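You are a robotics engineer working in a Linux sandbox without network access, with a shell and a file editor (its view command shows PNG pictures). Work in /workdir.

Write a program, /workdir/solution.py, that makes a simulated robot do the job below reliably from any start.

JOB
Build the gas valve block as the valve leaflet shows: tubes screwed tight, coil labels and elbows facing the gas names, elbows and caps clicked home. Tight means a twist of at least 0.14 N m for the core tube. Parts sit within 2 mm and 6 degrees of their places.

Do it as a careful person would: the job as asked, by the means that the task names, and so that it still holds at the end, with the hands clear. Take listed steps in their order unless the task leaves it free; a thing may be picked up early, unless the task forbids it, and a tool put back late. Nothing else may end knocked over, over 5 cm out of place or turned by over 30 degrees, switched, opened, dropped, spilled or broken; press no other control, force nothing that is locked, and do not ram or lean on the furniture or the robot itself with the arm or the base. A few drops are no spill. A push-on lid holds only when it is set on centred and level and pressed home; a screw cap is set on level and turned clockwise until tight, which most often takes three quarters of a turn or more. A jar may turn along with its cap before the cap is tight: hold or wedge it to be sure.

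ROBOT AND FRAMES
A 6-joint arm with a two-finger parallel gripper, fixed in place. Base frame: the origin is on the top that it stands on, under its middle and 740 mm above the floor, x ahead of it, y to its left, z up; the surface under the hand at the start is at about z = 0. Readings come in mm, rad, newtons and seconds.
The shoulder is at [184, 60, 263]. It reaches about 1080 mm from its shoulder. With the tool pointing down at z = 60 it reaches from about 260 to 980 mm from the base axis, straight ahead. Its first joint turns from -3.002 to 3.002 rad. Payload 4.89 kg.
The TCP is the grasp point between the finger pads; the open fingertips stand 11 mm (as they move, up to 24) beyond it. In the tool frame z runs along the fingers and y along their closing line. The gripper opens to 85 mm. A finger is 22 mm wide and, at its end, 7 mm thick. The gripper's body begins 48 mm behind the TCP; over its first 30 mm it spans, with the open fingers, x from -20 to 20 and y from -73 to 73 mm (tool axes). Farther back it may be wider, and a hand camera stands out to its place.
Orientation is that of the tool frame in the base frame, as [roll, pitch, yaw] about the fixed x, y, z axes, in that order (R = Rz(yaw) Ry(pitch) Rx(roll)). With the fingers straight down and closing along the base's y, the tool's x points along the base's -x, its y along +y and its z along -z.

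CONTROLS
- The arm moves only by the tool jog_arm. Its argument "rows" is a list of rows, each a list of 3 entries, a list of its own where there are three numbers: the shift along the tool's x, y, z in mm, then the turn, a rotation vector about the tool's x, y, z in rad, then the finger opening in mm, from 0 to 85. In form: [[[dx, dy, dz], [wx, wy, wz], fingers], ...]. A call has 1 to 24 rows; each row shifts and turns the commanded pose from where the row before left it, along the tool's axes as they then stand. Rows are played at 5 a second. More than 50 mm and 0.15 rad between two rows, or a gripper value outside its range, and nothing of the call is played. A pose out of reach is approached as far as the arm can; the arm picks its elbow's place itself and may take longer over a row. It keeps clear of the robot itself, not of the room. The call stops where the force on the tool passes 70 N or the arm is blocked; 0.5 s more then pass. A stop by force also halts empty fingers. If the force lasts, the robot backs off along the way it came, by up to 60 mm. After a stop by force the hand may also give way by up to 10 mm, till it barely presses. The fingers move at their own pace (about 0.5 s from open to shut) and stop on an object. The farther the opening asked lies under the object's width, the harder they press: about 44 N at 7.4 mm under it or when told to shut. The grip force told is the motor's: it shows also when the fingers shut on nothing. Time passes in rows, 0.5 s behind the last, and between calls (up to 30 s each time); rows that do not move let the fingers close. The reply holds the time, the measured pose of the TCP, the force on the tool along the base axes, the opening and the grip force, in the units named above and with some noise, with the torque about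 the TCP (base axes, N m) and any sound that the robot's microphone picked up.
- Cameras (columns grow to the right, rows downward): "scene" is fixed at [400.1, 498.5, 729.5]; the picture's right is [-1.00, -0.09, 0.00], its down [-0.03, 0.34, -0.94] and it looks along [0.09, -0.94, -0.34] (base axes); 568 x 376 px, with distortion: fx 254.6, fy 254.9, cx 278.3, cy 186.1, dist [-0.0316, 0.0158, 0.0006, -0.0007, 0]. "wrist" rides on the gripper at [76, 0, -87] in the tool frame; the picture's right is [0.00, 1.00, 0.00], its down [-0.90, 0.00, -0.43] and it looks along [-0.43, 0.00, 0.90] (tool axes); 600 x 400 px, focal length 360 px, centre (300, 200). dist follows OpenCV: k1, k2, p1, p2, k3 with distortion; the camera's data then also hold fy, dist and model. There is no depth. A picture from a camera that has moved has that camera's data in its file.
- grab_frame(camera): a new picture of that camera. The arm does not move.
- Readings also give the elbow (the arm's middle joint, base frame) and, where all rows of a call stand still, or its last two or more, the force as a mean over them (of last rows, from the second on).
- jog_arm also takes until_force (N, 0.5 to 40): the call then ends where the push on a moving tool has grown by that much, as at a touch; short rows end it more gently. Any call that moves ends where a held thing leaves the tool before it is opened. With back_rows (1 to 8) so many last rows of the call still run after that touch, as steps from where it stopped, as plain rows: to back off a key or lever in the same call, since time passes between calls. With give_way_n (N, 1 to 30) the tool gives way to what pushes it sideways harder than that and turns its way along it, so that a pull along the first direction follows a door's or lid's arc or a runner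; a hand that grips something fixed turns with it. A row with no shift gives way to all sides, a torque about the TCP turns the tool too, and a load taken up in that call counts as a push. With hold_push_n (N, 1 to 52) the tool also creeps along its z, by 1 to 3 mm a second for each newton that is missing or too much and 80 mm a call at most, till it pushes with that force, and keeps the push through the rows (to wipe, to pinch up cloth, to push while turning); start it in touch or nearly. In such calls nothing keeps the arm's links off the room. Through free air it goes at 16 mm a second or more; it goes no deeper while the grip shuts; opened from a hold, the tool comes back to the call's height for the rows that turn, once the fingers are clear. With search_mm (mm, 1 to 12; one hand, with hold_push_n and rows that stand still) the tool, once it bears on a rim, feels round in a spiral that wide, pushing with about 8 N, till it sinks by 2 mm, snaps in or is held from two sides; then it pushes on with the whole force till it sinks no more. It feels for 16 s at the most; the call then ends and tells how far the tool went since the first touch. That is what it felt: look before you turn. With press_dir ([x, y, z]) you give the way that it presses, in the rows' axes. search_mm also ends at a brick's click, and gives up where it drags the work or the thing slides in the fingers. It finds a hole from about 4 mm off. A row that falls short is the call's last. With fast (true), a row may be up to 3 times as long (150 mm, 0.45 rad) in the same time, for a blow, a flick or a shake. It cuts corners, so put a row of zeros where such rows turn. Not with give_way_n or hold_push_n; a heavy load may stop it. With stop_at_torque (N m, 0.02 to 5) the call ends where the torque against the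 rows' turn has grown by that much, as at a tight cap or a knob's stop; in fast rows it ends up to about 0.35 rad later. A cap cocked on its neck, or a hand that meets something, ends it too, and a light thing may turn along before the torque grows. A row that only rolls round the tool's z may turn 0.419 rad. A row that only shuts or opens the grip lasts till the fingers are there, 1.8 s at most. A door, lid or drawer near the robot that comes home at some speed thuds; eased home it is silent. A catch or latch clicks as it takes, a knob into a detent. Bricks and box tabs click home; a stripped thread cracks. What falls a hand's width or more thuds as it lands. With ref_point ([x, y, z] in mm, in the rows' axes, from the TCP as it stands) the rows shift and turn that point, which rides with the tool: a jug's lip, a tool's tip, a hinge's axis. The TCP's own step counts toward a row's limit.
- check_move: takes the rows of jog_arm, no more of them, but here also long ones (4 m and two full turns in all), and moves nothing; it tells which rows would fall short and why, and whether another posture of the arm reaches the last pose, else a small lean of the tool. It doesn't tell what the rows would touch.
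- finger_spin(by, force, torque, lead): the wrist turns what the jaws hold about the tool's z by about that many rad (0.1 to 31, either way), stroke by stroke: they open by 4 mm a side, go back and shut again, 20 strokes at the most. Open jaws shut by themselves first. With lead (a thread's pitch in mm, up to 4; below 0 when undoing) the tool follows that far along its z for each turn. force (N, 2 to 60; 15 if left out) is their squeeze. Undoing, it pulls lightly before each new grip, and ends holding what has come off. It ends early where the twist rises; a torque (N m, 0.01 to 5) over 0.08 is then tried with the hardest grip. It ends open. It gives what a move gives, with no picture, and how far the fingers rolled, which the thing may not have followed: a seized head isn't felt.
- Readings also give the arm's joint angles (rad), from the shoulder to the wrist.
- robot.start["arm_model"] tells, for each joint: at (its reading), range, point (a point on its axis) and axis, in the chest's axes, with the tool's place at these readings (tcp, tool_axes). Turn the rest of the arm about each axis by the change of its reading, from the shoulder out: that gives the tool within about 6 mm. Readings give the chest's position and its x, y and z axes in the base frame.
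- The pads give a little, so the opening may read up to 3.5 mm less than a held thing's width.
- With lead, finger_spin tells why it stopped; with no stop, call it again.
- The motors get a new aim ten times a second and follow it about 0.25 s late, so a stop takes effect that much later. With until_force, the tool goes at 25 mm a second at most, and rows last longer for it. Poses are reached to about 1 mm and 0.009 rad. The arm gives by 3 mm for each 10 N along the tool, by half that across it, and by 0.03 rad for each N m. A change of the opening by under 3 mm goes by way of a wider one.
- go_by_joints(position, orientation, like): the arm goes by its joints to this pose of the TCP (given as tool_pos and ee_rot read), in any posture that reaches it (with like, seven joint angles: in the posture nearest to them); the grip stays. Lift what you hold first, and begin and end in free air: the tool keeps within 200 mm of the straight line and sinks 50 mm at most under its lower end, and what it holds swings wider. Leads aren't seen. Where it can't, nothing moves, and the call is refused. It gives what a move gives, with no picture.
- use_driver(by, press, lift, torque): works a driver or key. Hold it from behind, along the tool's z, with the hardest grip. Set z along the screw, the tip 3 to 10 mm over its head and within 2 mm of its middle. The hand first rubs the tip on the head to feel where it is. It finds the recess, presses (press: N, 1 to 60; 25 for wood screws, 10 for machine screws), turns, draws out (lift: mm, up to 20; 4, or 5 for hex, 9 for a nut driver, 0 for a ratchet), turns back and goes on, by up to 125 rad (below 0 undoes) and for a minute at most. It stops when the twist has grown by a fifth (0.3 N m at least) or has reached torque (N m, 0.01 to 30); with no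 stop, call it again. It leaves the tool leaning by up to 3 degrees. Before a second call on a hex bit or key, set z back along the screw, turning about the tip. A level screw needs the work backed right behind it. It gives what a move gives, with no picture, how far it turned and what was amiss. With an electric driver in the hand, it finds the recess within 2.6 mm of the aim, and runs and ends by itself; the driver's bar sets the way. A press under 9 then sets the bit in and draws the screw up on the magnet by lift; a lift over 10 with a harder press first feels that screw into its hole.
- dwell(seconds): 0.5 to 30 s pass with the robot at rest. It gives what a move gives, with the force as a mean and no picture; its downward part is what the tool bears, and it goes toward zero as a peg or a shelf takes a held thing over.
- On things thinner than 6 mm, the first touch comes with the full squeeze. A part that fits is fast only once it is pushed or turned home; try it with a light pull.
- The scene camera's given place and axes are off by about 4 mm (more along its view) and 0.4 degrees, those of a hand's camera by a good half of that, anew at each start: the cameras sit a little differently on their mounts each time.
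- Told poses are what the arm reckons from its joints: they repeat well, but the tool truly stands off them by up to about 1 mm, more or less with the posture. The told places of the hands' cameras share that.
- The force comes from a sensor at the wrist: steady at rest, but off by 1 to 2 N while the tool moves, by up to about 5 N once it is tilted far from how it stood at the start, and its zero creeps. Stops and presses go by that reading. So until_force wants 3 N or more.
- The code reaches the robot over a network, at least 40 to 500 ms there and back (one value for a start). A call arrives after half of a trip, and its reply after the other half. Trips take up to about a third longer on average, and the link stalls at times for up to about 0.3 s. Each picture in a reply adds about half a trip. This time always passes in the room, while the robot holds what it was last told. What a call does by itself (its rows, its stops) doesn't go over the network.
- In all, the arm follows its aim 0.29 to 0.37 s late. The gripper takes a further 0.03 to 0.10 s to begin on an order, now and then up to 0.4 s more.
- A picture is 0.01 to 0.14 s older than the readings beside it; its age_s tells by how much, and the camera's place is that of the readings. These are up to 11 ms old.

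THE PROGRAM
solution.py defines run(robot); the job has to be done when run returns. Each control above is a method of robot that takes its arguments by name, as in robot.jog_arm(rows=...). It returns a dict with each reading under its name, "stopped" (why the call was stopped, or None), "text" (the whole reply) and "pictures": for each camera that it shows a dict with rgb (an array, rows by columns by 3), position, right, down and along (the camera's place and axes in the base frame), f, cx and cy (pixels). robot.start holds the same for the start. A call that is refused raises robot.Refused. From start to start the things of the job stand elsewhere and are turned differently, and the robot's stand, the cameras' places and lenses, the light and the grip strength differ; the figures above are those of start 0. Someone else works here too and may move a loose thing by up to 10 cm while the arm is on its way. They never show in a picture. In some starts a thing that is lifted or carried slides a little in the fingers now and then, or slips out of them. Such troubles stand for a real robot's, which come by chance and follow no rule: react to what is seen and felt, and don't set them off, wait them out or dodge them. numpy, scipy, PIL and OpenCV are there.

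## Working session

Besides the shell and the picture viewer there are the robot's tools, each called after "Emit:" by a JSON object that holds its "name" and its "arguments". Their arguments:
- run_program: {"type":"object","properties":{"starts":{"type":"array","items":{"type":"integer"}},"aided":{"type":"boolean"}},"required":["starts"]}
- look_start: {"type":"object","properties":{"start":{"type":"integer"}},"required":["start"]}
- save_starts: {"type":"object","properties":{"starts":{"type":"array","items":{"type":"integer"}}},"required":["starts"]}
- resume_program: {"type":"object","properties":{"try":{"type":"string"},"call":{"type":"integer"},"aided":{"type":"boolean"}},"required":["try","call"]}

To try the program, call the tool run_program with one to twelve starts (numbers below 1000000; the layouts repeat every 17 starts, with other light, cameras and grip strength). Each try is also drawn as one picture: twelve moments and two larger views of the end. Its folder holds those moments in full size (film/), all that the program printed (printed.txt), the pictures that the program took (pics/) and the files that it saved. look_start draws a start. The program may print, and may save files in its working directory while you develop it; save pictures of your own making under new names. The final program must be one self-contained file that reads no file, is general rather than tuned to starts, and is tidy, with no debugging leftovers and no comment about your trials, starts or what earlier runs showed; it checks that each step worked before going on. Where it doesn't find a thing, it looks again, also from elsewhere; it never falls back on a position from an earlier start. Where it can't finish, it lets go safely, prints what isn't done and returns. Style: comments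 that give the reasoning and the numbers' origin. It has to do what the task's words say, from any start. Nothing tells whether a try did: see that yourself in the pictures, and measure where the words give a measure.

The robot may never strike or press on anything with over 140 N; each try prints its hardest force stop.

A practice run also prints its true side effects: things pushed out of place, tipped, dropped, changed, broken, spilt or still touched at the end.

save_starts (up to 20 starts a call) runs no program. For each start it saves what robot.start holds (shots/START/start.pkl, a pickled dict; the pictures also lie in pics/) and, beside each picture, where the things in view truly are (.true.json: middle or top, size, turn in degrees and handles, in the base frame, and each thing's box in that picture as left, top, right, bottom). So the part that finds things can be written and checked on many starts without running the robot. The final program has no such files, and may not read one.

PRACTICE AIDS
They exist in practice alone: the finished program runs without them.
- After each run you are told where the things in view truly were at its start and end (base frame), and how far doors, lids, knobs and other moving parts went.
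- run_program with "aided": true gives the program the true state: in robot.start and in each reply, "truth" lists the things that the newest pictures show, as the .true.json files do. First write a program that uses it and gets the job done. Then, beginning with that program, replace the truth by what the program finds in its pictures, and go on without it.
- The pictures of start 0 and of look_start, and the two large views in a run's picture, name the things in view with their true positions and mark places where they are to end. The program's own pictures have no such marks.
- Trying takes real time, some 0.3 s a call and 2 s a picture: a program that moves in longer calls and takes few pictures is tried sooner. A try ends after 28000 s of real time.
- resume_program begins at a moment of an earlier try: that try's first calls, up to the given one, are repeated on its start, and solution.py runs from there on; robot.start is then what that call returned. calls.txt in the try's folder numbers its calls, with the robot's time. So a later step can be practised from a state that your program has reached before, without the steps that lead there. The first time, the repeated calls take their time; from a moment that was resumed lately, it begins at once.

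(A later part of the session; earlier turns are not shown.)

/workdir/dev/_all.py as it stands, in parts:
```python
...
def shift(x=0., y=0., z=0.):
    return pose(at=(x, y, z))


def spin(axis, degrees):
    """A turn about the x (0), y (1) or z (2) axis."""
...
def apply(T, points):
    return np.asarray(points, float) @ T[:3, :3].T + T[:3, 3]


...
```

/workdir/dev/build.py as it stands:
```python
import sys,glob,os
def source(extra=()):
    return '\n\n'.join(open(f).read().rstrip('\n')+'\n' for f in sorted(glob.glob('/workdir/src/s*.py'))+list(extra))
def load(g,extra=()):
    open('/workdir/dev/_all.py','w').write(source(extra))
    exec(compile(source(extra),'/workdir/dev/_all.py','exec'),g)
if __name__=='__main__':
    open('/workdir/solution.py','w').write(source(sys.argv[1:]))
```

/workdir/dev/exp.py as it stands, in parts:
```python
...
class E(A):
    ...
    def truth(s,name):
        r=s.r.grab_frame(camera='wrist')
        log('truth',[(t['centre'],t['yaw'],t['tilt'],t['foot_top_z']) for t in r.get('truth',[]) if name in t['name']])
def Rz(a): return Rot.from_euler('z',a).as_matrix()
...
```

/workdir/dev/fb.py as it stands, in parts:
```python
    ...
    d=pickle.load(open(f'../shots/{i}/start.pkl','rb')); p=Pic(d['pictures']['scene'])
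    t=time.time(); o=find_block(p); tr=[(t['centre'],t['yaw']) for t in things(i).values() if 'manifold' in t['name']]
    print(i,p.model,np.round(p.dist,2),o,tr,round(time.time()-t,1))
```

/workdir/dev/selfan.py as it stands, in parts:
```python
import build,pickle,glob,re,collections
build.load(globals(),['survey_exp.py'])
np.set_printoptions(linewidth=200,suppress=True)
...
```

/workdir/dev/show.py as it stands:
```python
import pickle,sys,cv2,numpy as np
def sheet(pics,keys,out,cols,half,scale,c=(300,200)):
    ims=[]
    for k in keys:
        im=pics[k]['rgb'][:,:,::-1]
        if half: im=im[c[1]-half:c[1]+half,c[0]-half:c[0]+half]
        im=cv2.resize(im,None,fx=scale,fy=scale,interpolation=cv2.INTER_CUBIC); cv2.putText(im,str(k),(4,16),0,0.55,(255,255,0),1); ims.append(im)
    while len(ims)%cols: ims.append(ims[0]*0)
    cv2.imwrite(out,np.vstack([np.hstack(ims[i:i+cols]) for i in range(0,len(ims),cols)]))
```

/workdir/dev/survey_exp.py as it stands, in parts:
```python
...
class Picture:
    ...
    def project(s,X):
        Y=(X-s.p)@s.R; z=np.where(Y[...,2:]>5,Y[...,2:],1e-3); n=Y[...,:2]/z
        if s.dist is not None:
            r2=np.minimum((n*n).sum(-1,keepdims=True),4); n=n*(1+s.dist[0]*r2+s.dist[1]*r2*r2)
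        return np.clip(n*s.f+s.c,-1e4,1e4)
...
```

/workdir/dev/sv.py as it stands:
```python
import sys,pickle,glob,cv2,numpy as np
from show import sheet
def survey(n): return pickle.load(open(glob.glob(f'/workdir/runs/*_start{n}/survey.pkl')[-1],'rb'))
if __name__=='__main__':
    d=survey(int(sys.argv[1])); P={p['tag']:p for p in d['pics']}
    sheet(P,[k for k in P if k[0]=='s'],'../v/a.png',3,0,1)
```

View /workdir/v/a.png

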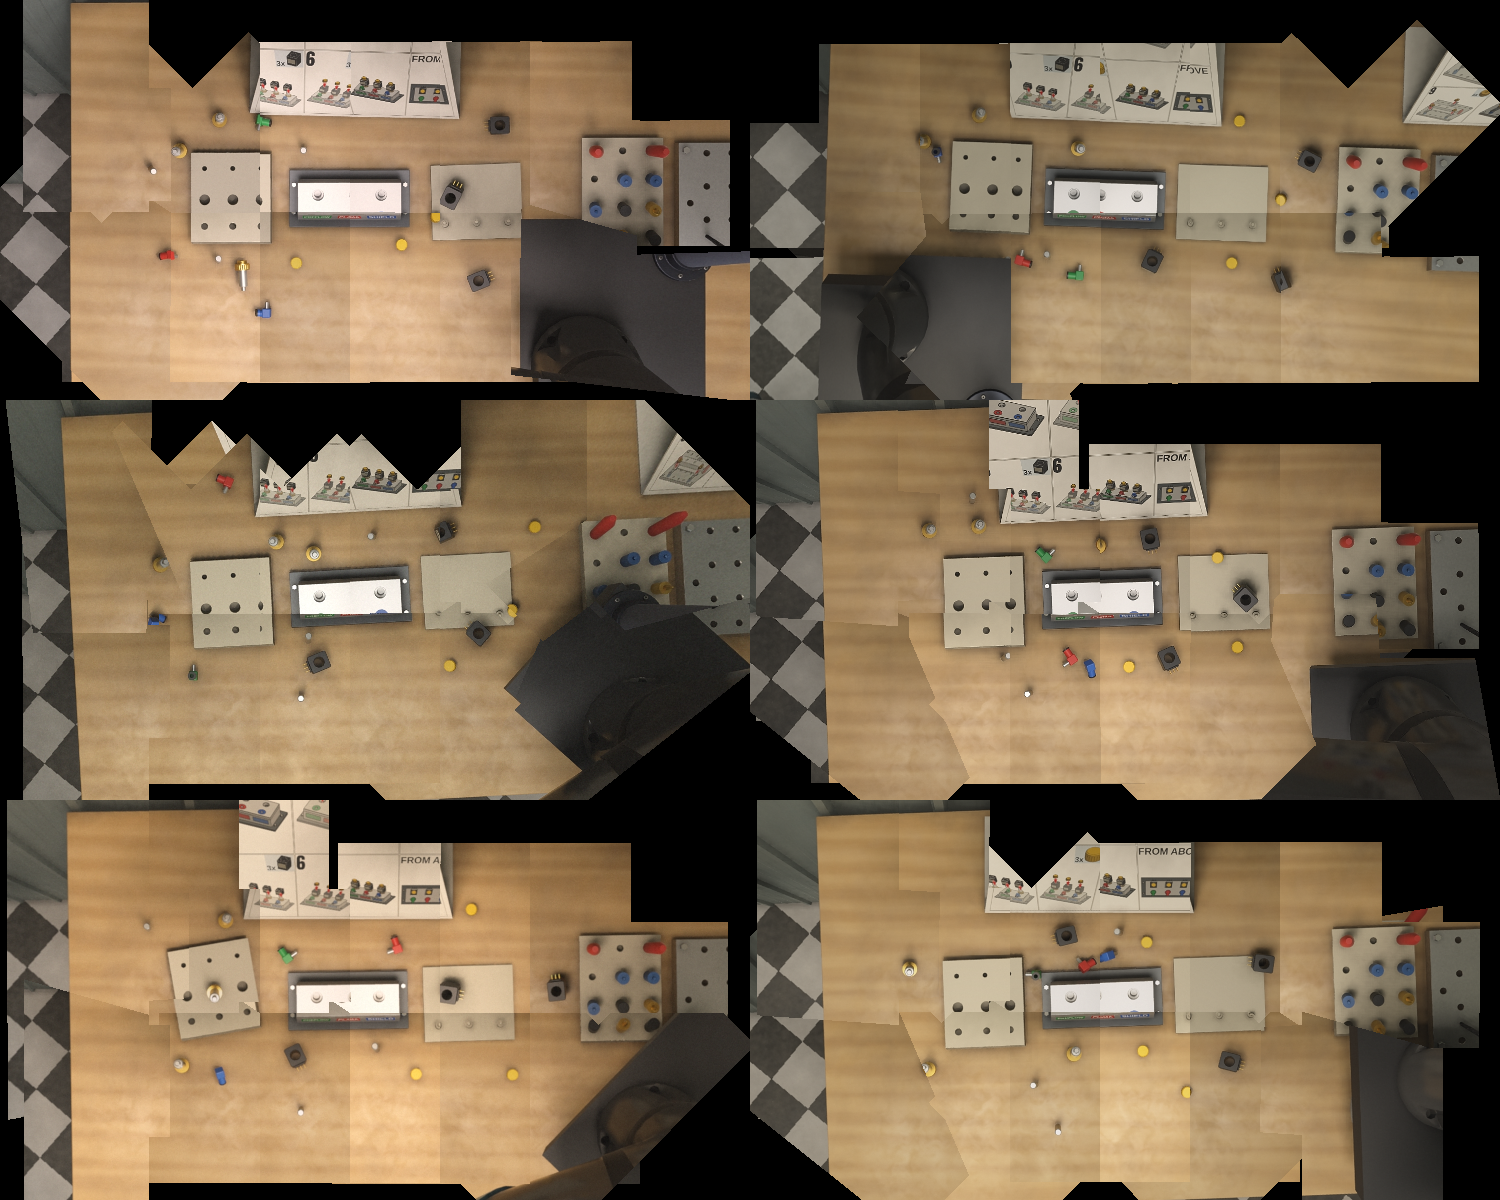

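```bash
cd /workdir/dev && python - <<'EOF'
from sv import *
import build
build.load(globals(),['survey_exp.py'])
np.set_printoptions(precision=2,suppress=True,linewidth=200)
ims=[]
for n in list(range(102,117))+[100,118]:
    d=survey(n); B=d['block']; S={}
    for p in d['pics']:
        k=Picture(p); L=np.log(cv2.GaussianBlur(k.rgb.astype(np.float32),(0,0),.8)+10); F=np.dstack([L.mean(2),L[...,0]-L[...,1],L[...,2]-L[...,1]])
        m=(F[...,2]<-.25)&(F[...,1]>.08); w=np.median(F[m],0); S.setdefault('wood',[]).append(w)
        for t in p['truth']:
            c=np.array(t['centre'],float); nm=t['name'].replace(' hose elbow','').split()[-1]; top=t['foot_top_z'][1]
            P={'cap':[[0,0,top]],'plunger':[[0,0,top]],'rack':[[25,20,5 if top<17 else 19]],'manifold':[[30,0,43]],'coil':[[0,0,17]],'tube':[[0,0,60]],'red':[[0,0,12]],'green':[[0,0,12]],'blue':[[0,0,12]]}.get(nm)
            if P is None: continue
            X=apply(shift(c[0],c[1])@spin(2,t['yaw']),P); u=k.project(X)[0]
            if 5<u[0]<595 and 5<u[1]<245: S.setdefault(nm,[]).append(F[int(u[1]+.5),int(u[0]+.5)]-w)
    print(n,'wood',np.median(S['wood'],0),np.std(S['wood'],0),*[f'{a} {np.median(S[a],0)}' for a in ('cap','plunger','rack','manifold','coil','red','green','blue') if a in S])
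    if n in (102,108,118,112):
        p=d['pics'][{102:15,108:14,118:7,112:7}[n]]; L=np.log(cv2.GaussianBlur(p['rgb'].astype(np.float32),(0,0),.8)+10); F=np.dstack([L.mean(2),L[...,0]-L[...,1],L[...,2]-L[...,1]]); m=(F[...,2]<-.25)&(F[...,1]>.08); F-=np.median(F[m],0)
        g=lambda x:np.dstack([np.clip(x+128,0,255).astype(np.uint8)]*3)
        ims.append(np.hstack([p['rgb'][...,::-1],g(F[...,1]*500),g(F[...,2]*300)]))
cv2.imwrite('../v/a.png',np.vstack(ims))
EOF
```

```text
102 wood [ 4.93  0.23 -0.31] [0.12 0.01 0.01] cap [ 0.13 -0.04 -0.59] plunger [ 0.27 -0.16  0.26] rack [ 0.31 -0.14  0.2 ] manifold [ 0.17 -0.16  0.27] coil [-0.76 -0.15  0.26] green [-0.41 -0.83 -0.25] blue [-0.37 -0.37  0.63]
103 wood [ 4.7   0.17 -0.31] [0.1  0.   0.01] cap [ 0.12  0.01 -0.51] plunger [ 0.2  -0.14  0.27] rack [ 0.35 -0.13  0.2 ] manifold [ 0.29 -0.17  0.29] coil [-0.97 -0.14  0.27] green [-0.44 -0.87 -0.24] blue [-0.72 -0.23  0.49]
104 wood [ 4.75  0.12 -0.27] [0.1 0.  0. ] cap [ 0.16 -0.01 -0.62] plunger [ 0.36 -0.17  0.29] rack [ 0.37 -0.14  0.21] manifold [ 0.35 -0.18  0.3 ] coil [-0.85 -0.17  0.3 ] red [-0.01  0.3   0.13] green [-0.29 -0.85 -0.18] blue [-0.09 -0.5   0.79]
105 wood [ 4.94  0.18 -0.35] [0.1  0.01 0.02] cap [ 0.15 -0.05 -0.54] plunger [ 0.33 -0.17  0.29] rack [ 0.27 -0.14  0.21] manifold [ 0.1  -0.15  0.27] coil [-0.52 -0.12  0.26] red [-0.57  0.18  0.08] green [-0.48 -0.81 -0.23] blue [-0.23 -0.46  0.73]
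106 wood [ 4.62  0.18 -0.33] [0.09 0.01 0.01] cap [ 0.09 -0.   -0.65] plunger [ 0.17 -0.15  0.26] rack [ 0.34 -0.13  0.19] manifold [ 0.23 -0.17  0.27] coil [-0.7  -0.15  0.26] red [-0.1  -0.05  0.15] green [-0.42 -0.8  -0.17] blue [-0.33 -0.21  0.41]
107 wood [ 4.98  0.24 -0.37] [0.09 0.01 0.01] cap [-0.   -0.04 -0.63] plunger [ 0.32 -0.16  0.27] rack [ 0.32 -0.13  0.2 ] manifold [ 0.17 -0.15  0.27] coil [-0.89 -0.14  0.27] red [-0.47  0.63  0.17] green [-0.46 -0.64 -0.19] blue [-0.35 -0.52  0.75]
108 wood [ 4.7   0.18 -0.33] [0.14 0.   0.01] cap [-0.01  0.01 -0.67] plunger [ 0.04 -0.16  0.24] rack [ 0.39 -0.13  0.18] manifold [ 0.33 -0.17  0.28] coil [-0.87 -0.13  0.27] red [-0.76  0.64  0.2 ] green [-0.55 -0.69 -0.17] blue [-0.28 -0.27  0.57]
109 wood [ 4.86  0.2  -0.3 ] [0.09 0.01 0.01] cap [ 0.11 -0.05 -0.51] plunger [ 0.09 -0.11  0.18] rack [ 0.25 -0.14  0.2 ] manifold [ 0.21 -0.16  0.28] coil [-1.23 -0.16  0.27] red [-0.49  0.28  0.14] green [-0.24 -0.85 -0.2 ] blue [-0.08 -0.43  0.7 ]
110 wood [ 4.8   0.15 -0.3 ] [0.11 0.   0.01] cap [ 0.02  0.   -0.68] plunger [ 0.27 -0.17  0.26] rack [ 0.34 -0.13  0.2 ] manifold [ 0.24 -0.17  0.29] coil [-0.9  -0.14  0.26] red [-0.45  0.42  0.13] green [-0.79 -0.53 -0.15] blue [-0.14 -0.56  0.8 ]
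111 wood [ 4.95  0.2  -0.33] [0.09 0.01 0.01] cap [ 0.01 -0.04 -0.62] plunger [ 0.36 -0.16  0.28] rack [ 0.11 -0.12  0.21] manifold [ 0.17 -0.16  0.27] coil [-0.92 -0.16  0.28] red [-1.04  0.51  0.18] green [-0.33 -0.76 -0.19] blue [-0.49 -0.46  0.75]
112 wood [ 4.88  0.19 -0.32] [0.1  0.   0.01] cap [ 0.12 -0.   -0.62] plunger [ 0.24 -0.16  0.25] rack [-0.05 -0.13  0.18] manifold [ 0.12 -0.17  0.26] coil [-0.87 -0.16  0.29] red [-0.63  0.63  0.12] green [-0.51 -0.81 -0.22] blue [-0.54 -0.48  0.73]
113 wood [ 4.81  0.18 -0.31] [0.09 0.   0.01] cap [ 0.07  0.   -0.69] plunger [ 0.21 -0.12  0.22] rack [ 0.33 -0.13  0.19] manifold [ 0.21 -0.17  0.28] coil [-1.22 -0.12  0.27] red [-0.57  0.67  0.19] green [-0.01 -0.08  0.  ] blue [-0.26 -0.58  0.83]
114 wood [ 4.76  0.18 -0.29] [0.08 0.   0.01] cap [ 0.09 -0.   -0.66] plunger [ 0.17 -0.12  0.22] rack [ 0.38 -0.14  0.2 ] manifold [ 0.3  -0.17  0.29] coil [-0.73 -0.12  0.26] red [-0.47 -0.02  0.09] green [-0.16 -0.17  0.01] blue [-0.3  -0.55  0.82]
115 wood [ 4.85  0.1  -0.29] [0.09 0.   0.01] cap [ 0.09 -0.02 -0.61] plunger [ 0.55 -0.16  0.3 ] rack [ 0.33 -0.13  0.22] manifold [ 0.29 -0.17  0.29] coil [-0.98 -0.15  0.28] red [-0.67  0.14  0.15] green [-0.31 -0.72 -0.17] blue [-0.29 -0.6   0.82]
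116 wood [ 4.99  0.19 -0.35] [0.09 0.01 0.01] cap [ 0.03 -0.04 -0.61] plunger [ 0.34 -0.16  0.28] rack [ 0.32 -0.14  0.21] manifold [ 0.13 -0.16  0.27] coil [-1.21 -0.13  0.26] red [-0.52  0.74  0.18] green [-0.47 -0.44  0.03] blue [-0.48 -0.44  0.74]
100 wood [ 4.77  0.16 -0.31] [0.09 0.   0.01] cap [ 0.13 -0.   -0.67] plunger [ 0.28 -0.16  0.27] rack [ 0.36 -0.14  0.21] manifold [ 0.2  -0.17  0.28] coil [-0.82 -0.16  0.28] red [-0.11  0.59  0.23] green [-0.19 -0.29  0.03] blue [-0.52 -0.52  0.79]
118 wood [ 4.88  0.19 -0.34] [0.09 0.   0.01] cap [-0.01  0.01 -0.76] plunger [ 0.34 -0.17  0.28] rack [ 0.4  -0.13  0.19] manifold [ 0.14 -0.17  0.27] coil [-0.87 -0.13  0.26] red [-0.36  0.77  0.16] green [-0.64 -0.53 -0.01] blue [-0.77 -0.31  0.59]
```

View /workdir/v/a.png

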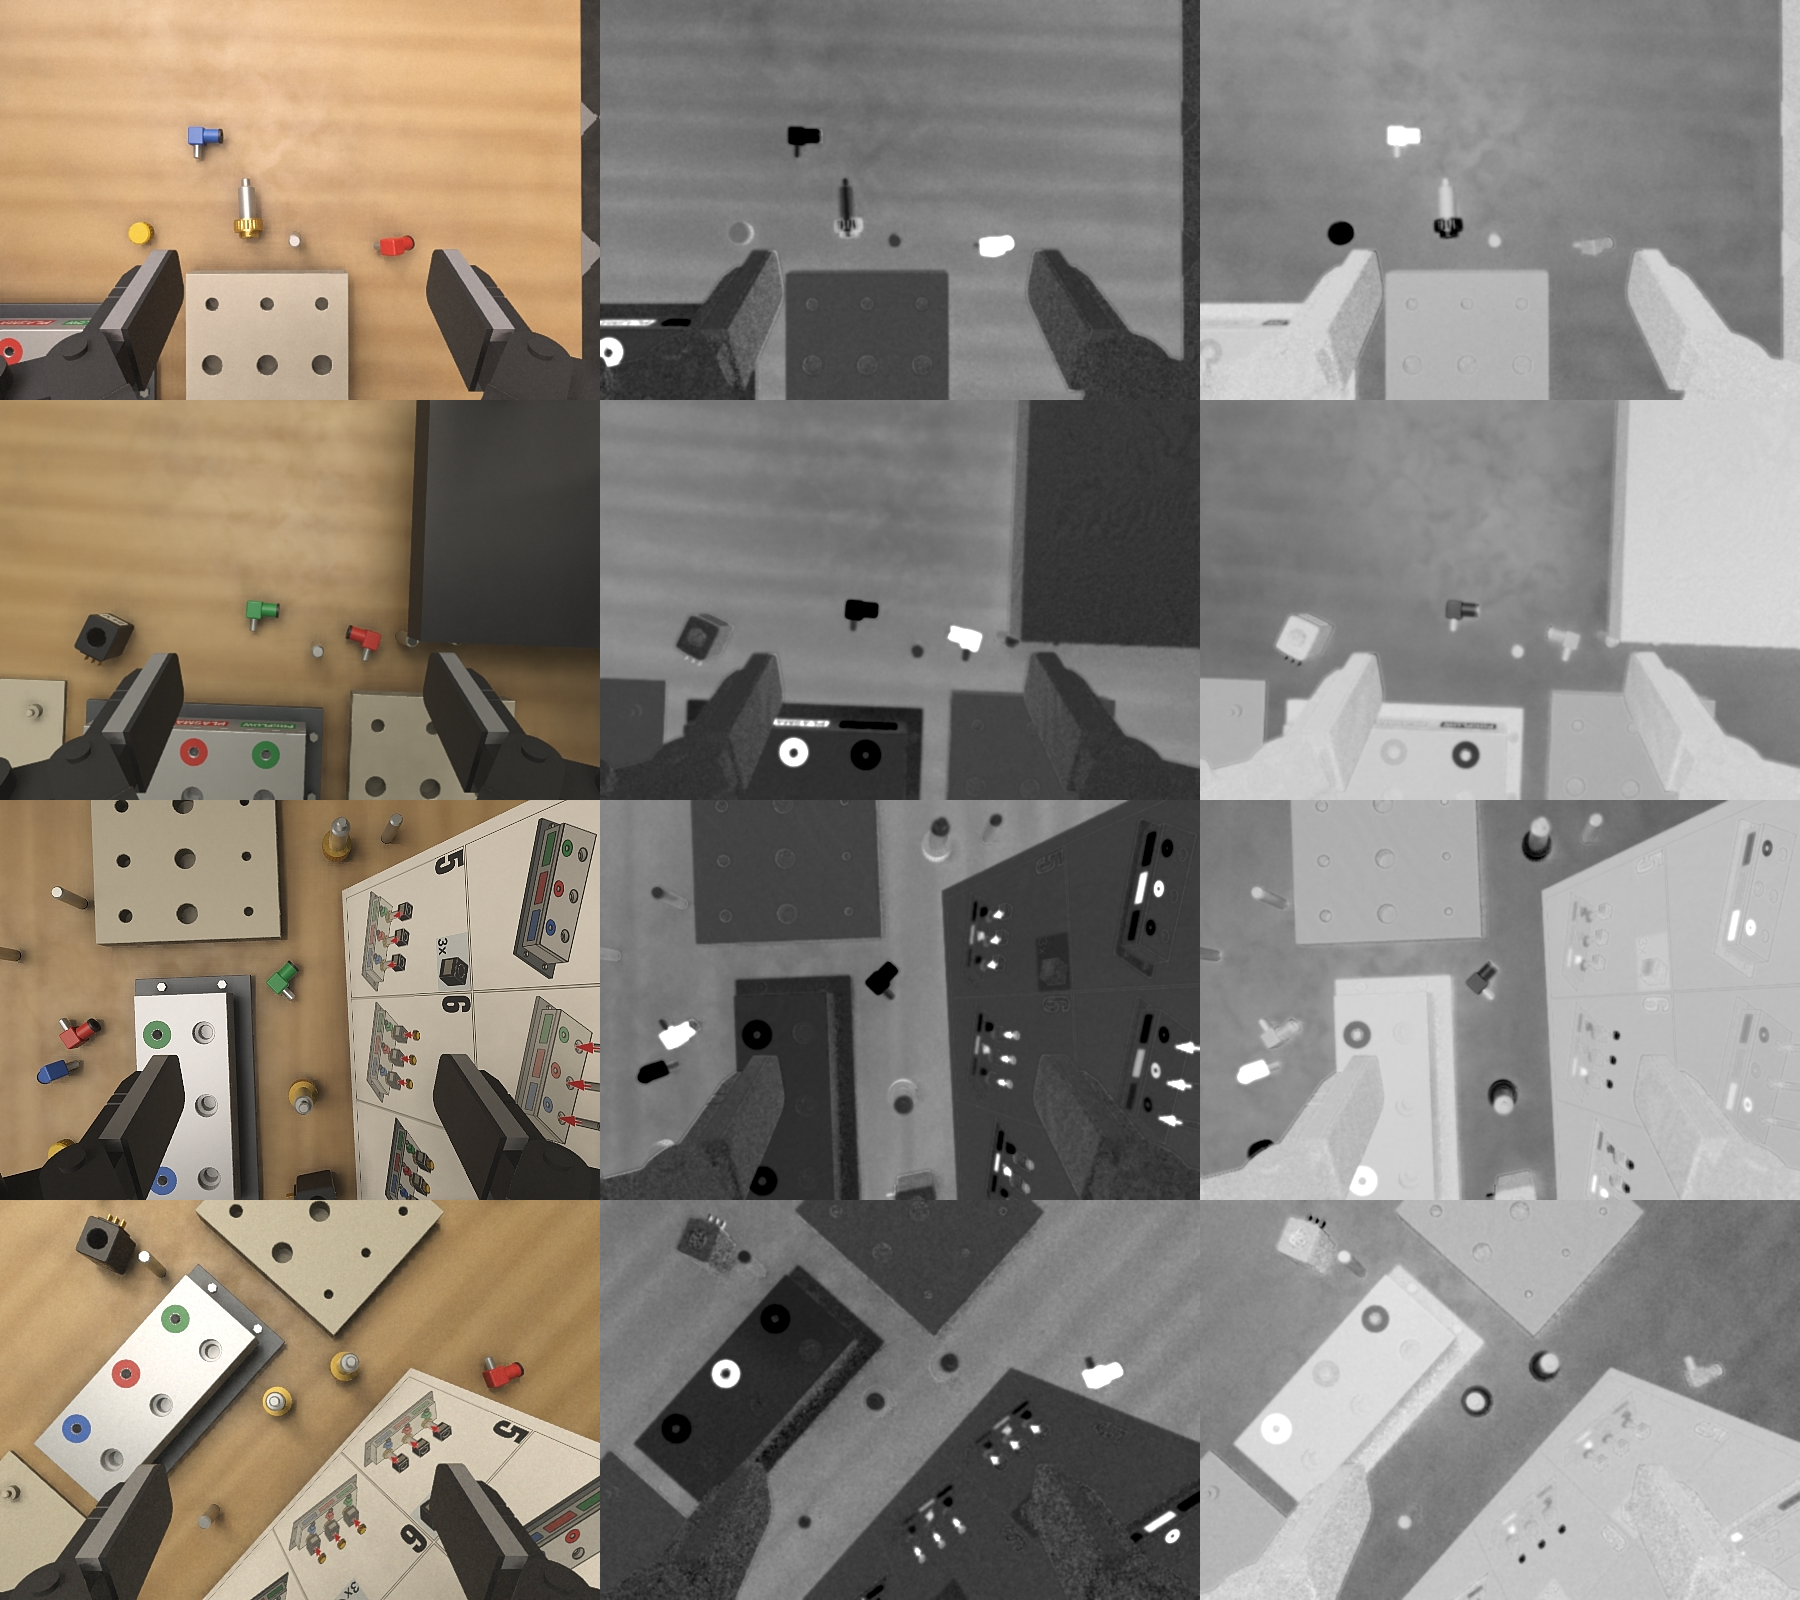

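```bash
cd /workdir/dev && python - <<'EOF'
from sv import *
P=pickle.load(open('../runs/006_start7/pics.pkl','rb')); print(list(P))
Q=pickle.load(open('../runs/007_start7/pics.pkl','rb')); R=pickle.load(open('../runs/009_start7/pics.pkl','rb')); print(list(Q),list(R))
ks=[k for k in P if k[:3] not in('man','hol','rac','pra','cra')][:24]
sheet(P,ks,'../v/a.png',8,75,1.5)
Q.update(R); ks=[k for k in Q if k[0]!='g' and k[0]!='w'][:12]
sheet(Q,ks,'../v/b.png',6,120,1.25,(300,279))
cv2.imwrite('../v/a.png',np.vstack([cv2.imread('../v/a.png'),cv2.imread('../v/b.png')]))
EOF
```

```text
['man_90_25.5', 'man_135_25.5', 'man_180_25.5', 'man_230_25.5', 'man_90_50', 'hole_90_25.5', 'hole_180_25.5', 'hole_90_5', 'prack_90_25.5', 'prack_180_25.5', 'crack_90_25.5', 'crack_180_25.5', 'coil_40_25.5', 'coil_110_25.5', 'coil_180_25.5', 'coil_250_25.5', 'coil_100_52', 'red_40_25.5', 'red_110_25.5', 'red_180_25.5', 'red_250_25.5', 'red_100_52', 'red_170_52', 'cap_40_25.5', 'cap_110_25.5', 'cap_180_25.5', 'cap_250_25.5', 'cap_100_52', 'cap_170_52', 'tube_40_25.5', 'tube_110_25.5', 'tube_180_25.5', 'tube_250_25.5', 'tube_100_52', 'tube_170_52', 'plun_40_25.5', 'plun_110_25.5', 'plun_180_25.5', 'plun_250_25.5', 'plun_100_52', 'plun_170_52', 'blue_70_25.5', 'blue_130_25.5', 'blue_180_25.5']
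['plun_hand', 'plun_over', 'plun_in', 'plun_done', 'tube_hand', 'tube_over', 'tube_on', 'tube_tight', 'tube_done', 'elb_before', 'elb_hand', 'elb_over', 'elb_in', 'elb_done', 'coil_hand', 'coil_over', 'coil_done', 'cap_hand', 'cap_over', 'cap_done'] ['coil_hand', 'coil_over', 'coil_done', 'cap_hand', 'cap_over', 'cap_done', 'g0', 'g1', 'g2', 'g3', 'w85', 'w60', 'w40', 'w20', 'w0']
```

View /workdir/v/a.png

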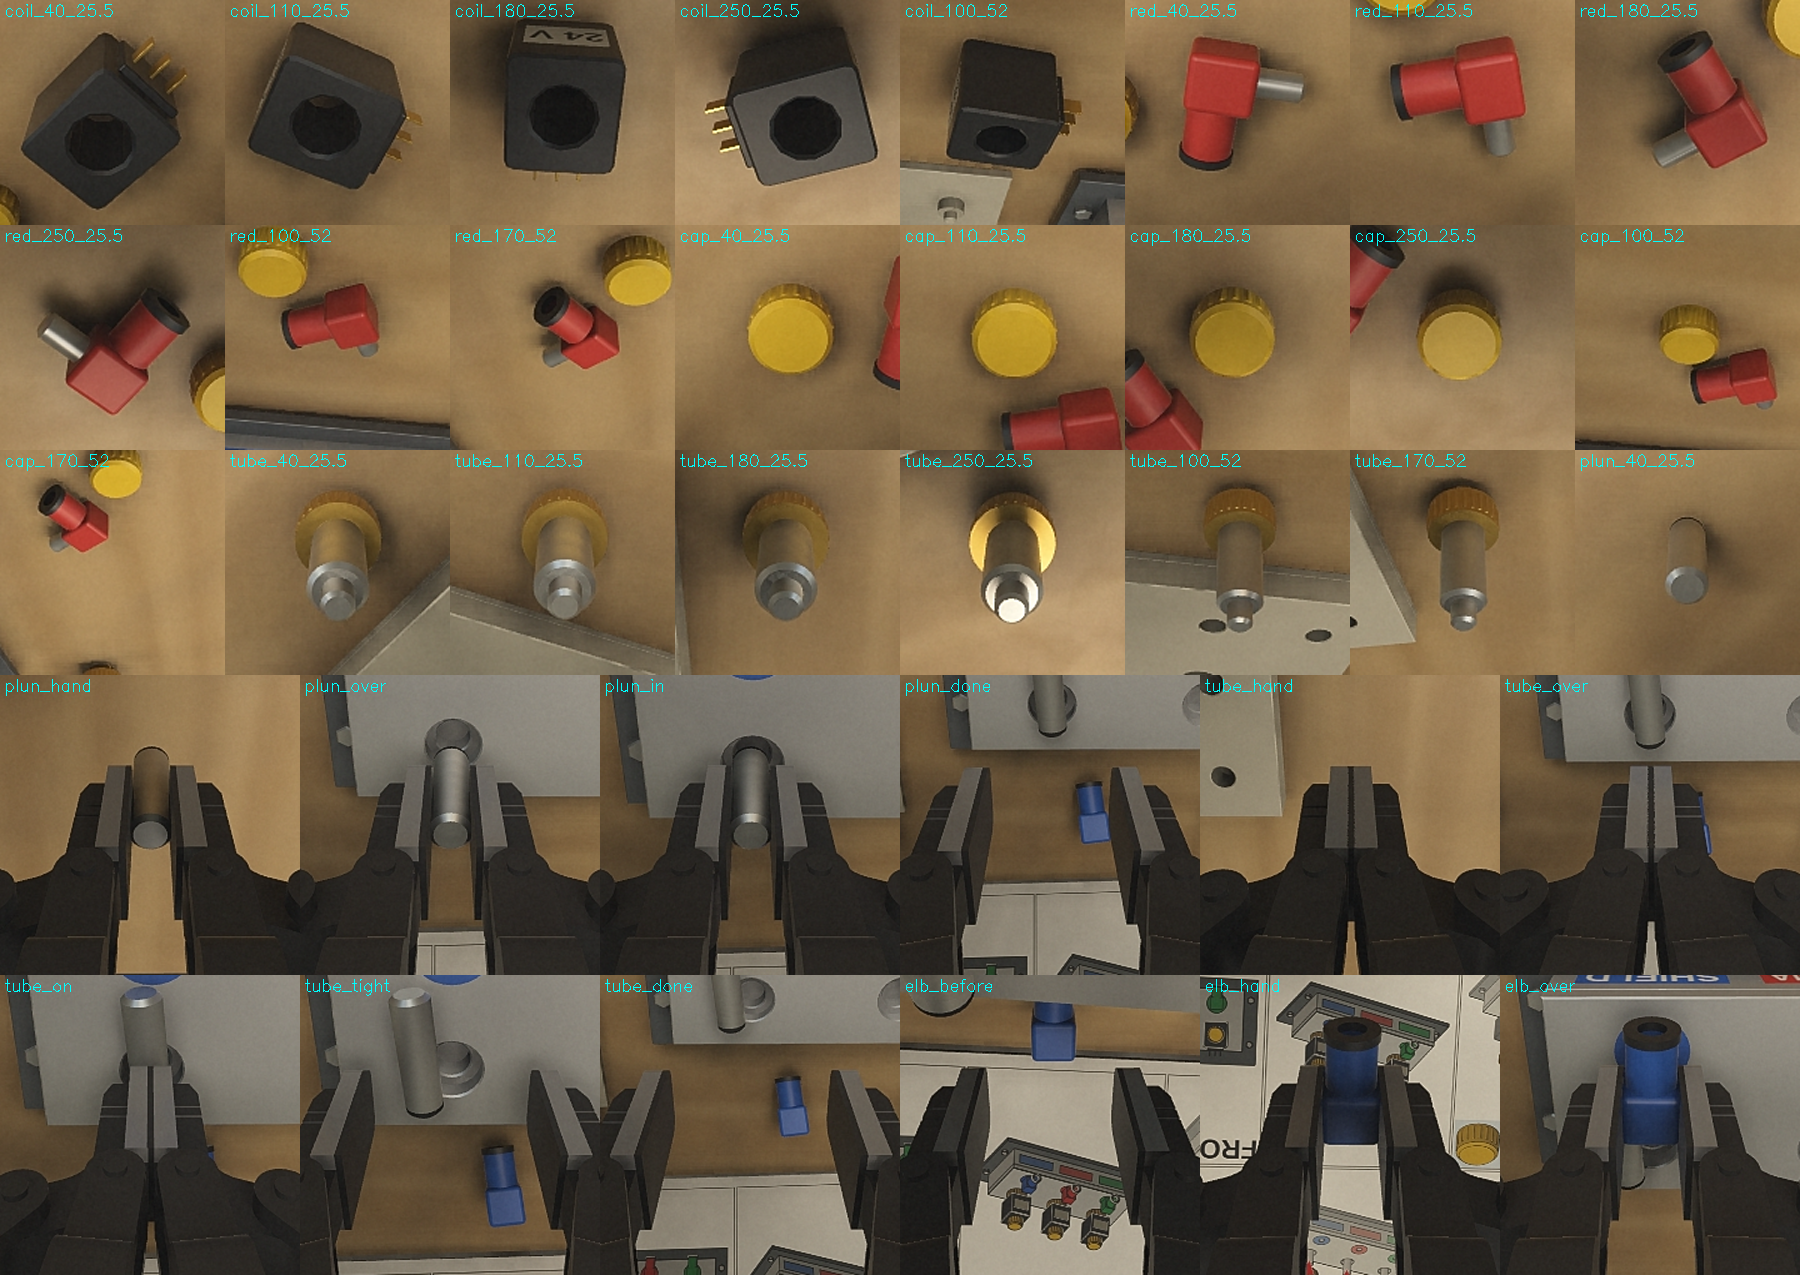

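```bash
cd /workdir/dev && python - <<'EOF'
from sv import *
import build
build.load(globals(),['survey_exp.py'])
P=pickle.load(open('../runs/006_start7/pics.pkl','rb'))
h=np.load('h7.npy')
def rect(p,T,w,hh,sc):
    k=Picture(p); k.p=k.p+k.R@h[:3]*('tool' in p and 'truth' not in p); 
    X,Z=np.meshgrid(np.arange(-w,w,1/sc),np.arange(hh[1],hh[0],-1/sc)); uv=k.project(apply(T,np.dstack([X,X*0,Z]))).astype(np.float32)
    im=cv2.remap(k.rgb[...,::-1].copy(),uv[...,0],uv[...,1],cv2.INTER_CUBIC); im=np.clip(im*1.6,0,255).astype(np.uint8)
    for z in range(int(np.ceil(hh[0]/5)*5),hh[1],5): y=int((hh[1]-z)*sc); cv2.line(im,(0,y),(12,y),(0,255,255)); cv2.putText(im,str(z),(14,y+4),0,.4,(0,255,255))
    for x in range(-int(w/5)*5,w,5): cv2.line(im,(int((x+w)*sc),0),(int((x+w)*sc),8+8*(x==0)),(0,255,255))
    return im
T=shift(381.2,-120.7)@spin(2,-94.4)@shift(y=-18)
a=[rect(P[k],T,24,(-5,40),10) for k in ('coil_180_25.5',)]
T=shift(381.2,-120.7)@spin(2,-94.4)@shift(x=-16)@spin(2,-90)
a+=[rect(P[k],T,36,(-5,40),10) for k in ('coil_100_52',)]
T=shift(549.5,-240)@spin(2,180)@shift(y=-42)
b=rect(P['man_90_50'],T,120,(-15,50),5)
cv2.imwrite('../v/a.png',np.vstack([np.hstack(a),b]))
EOF
```

```text
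(no output)
```

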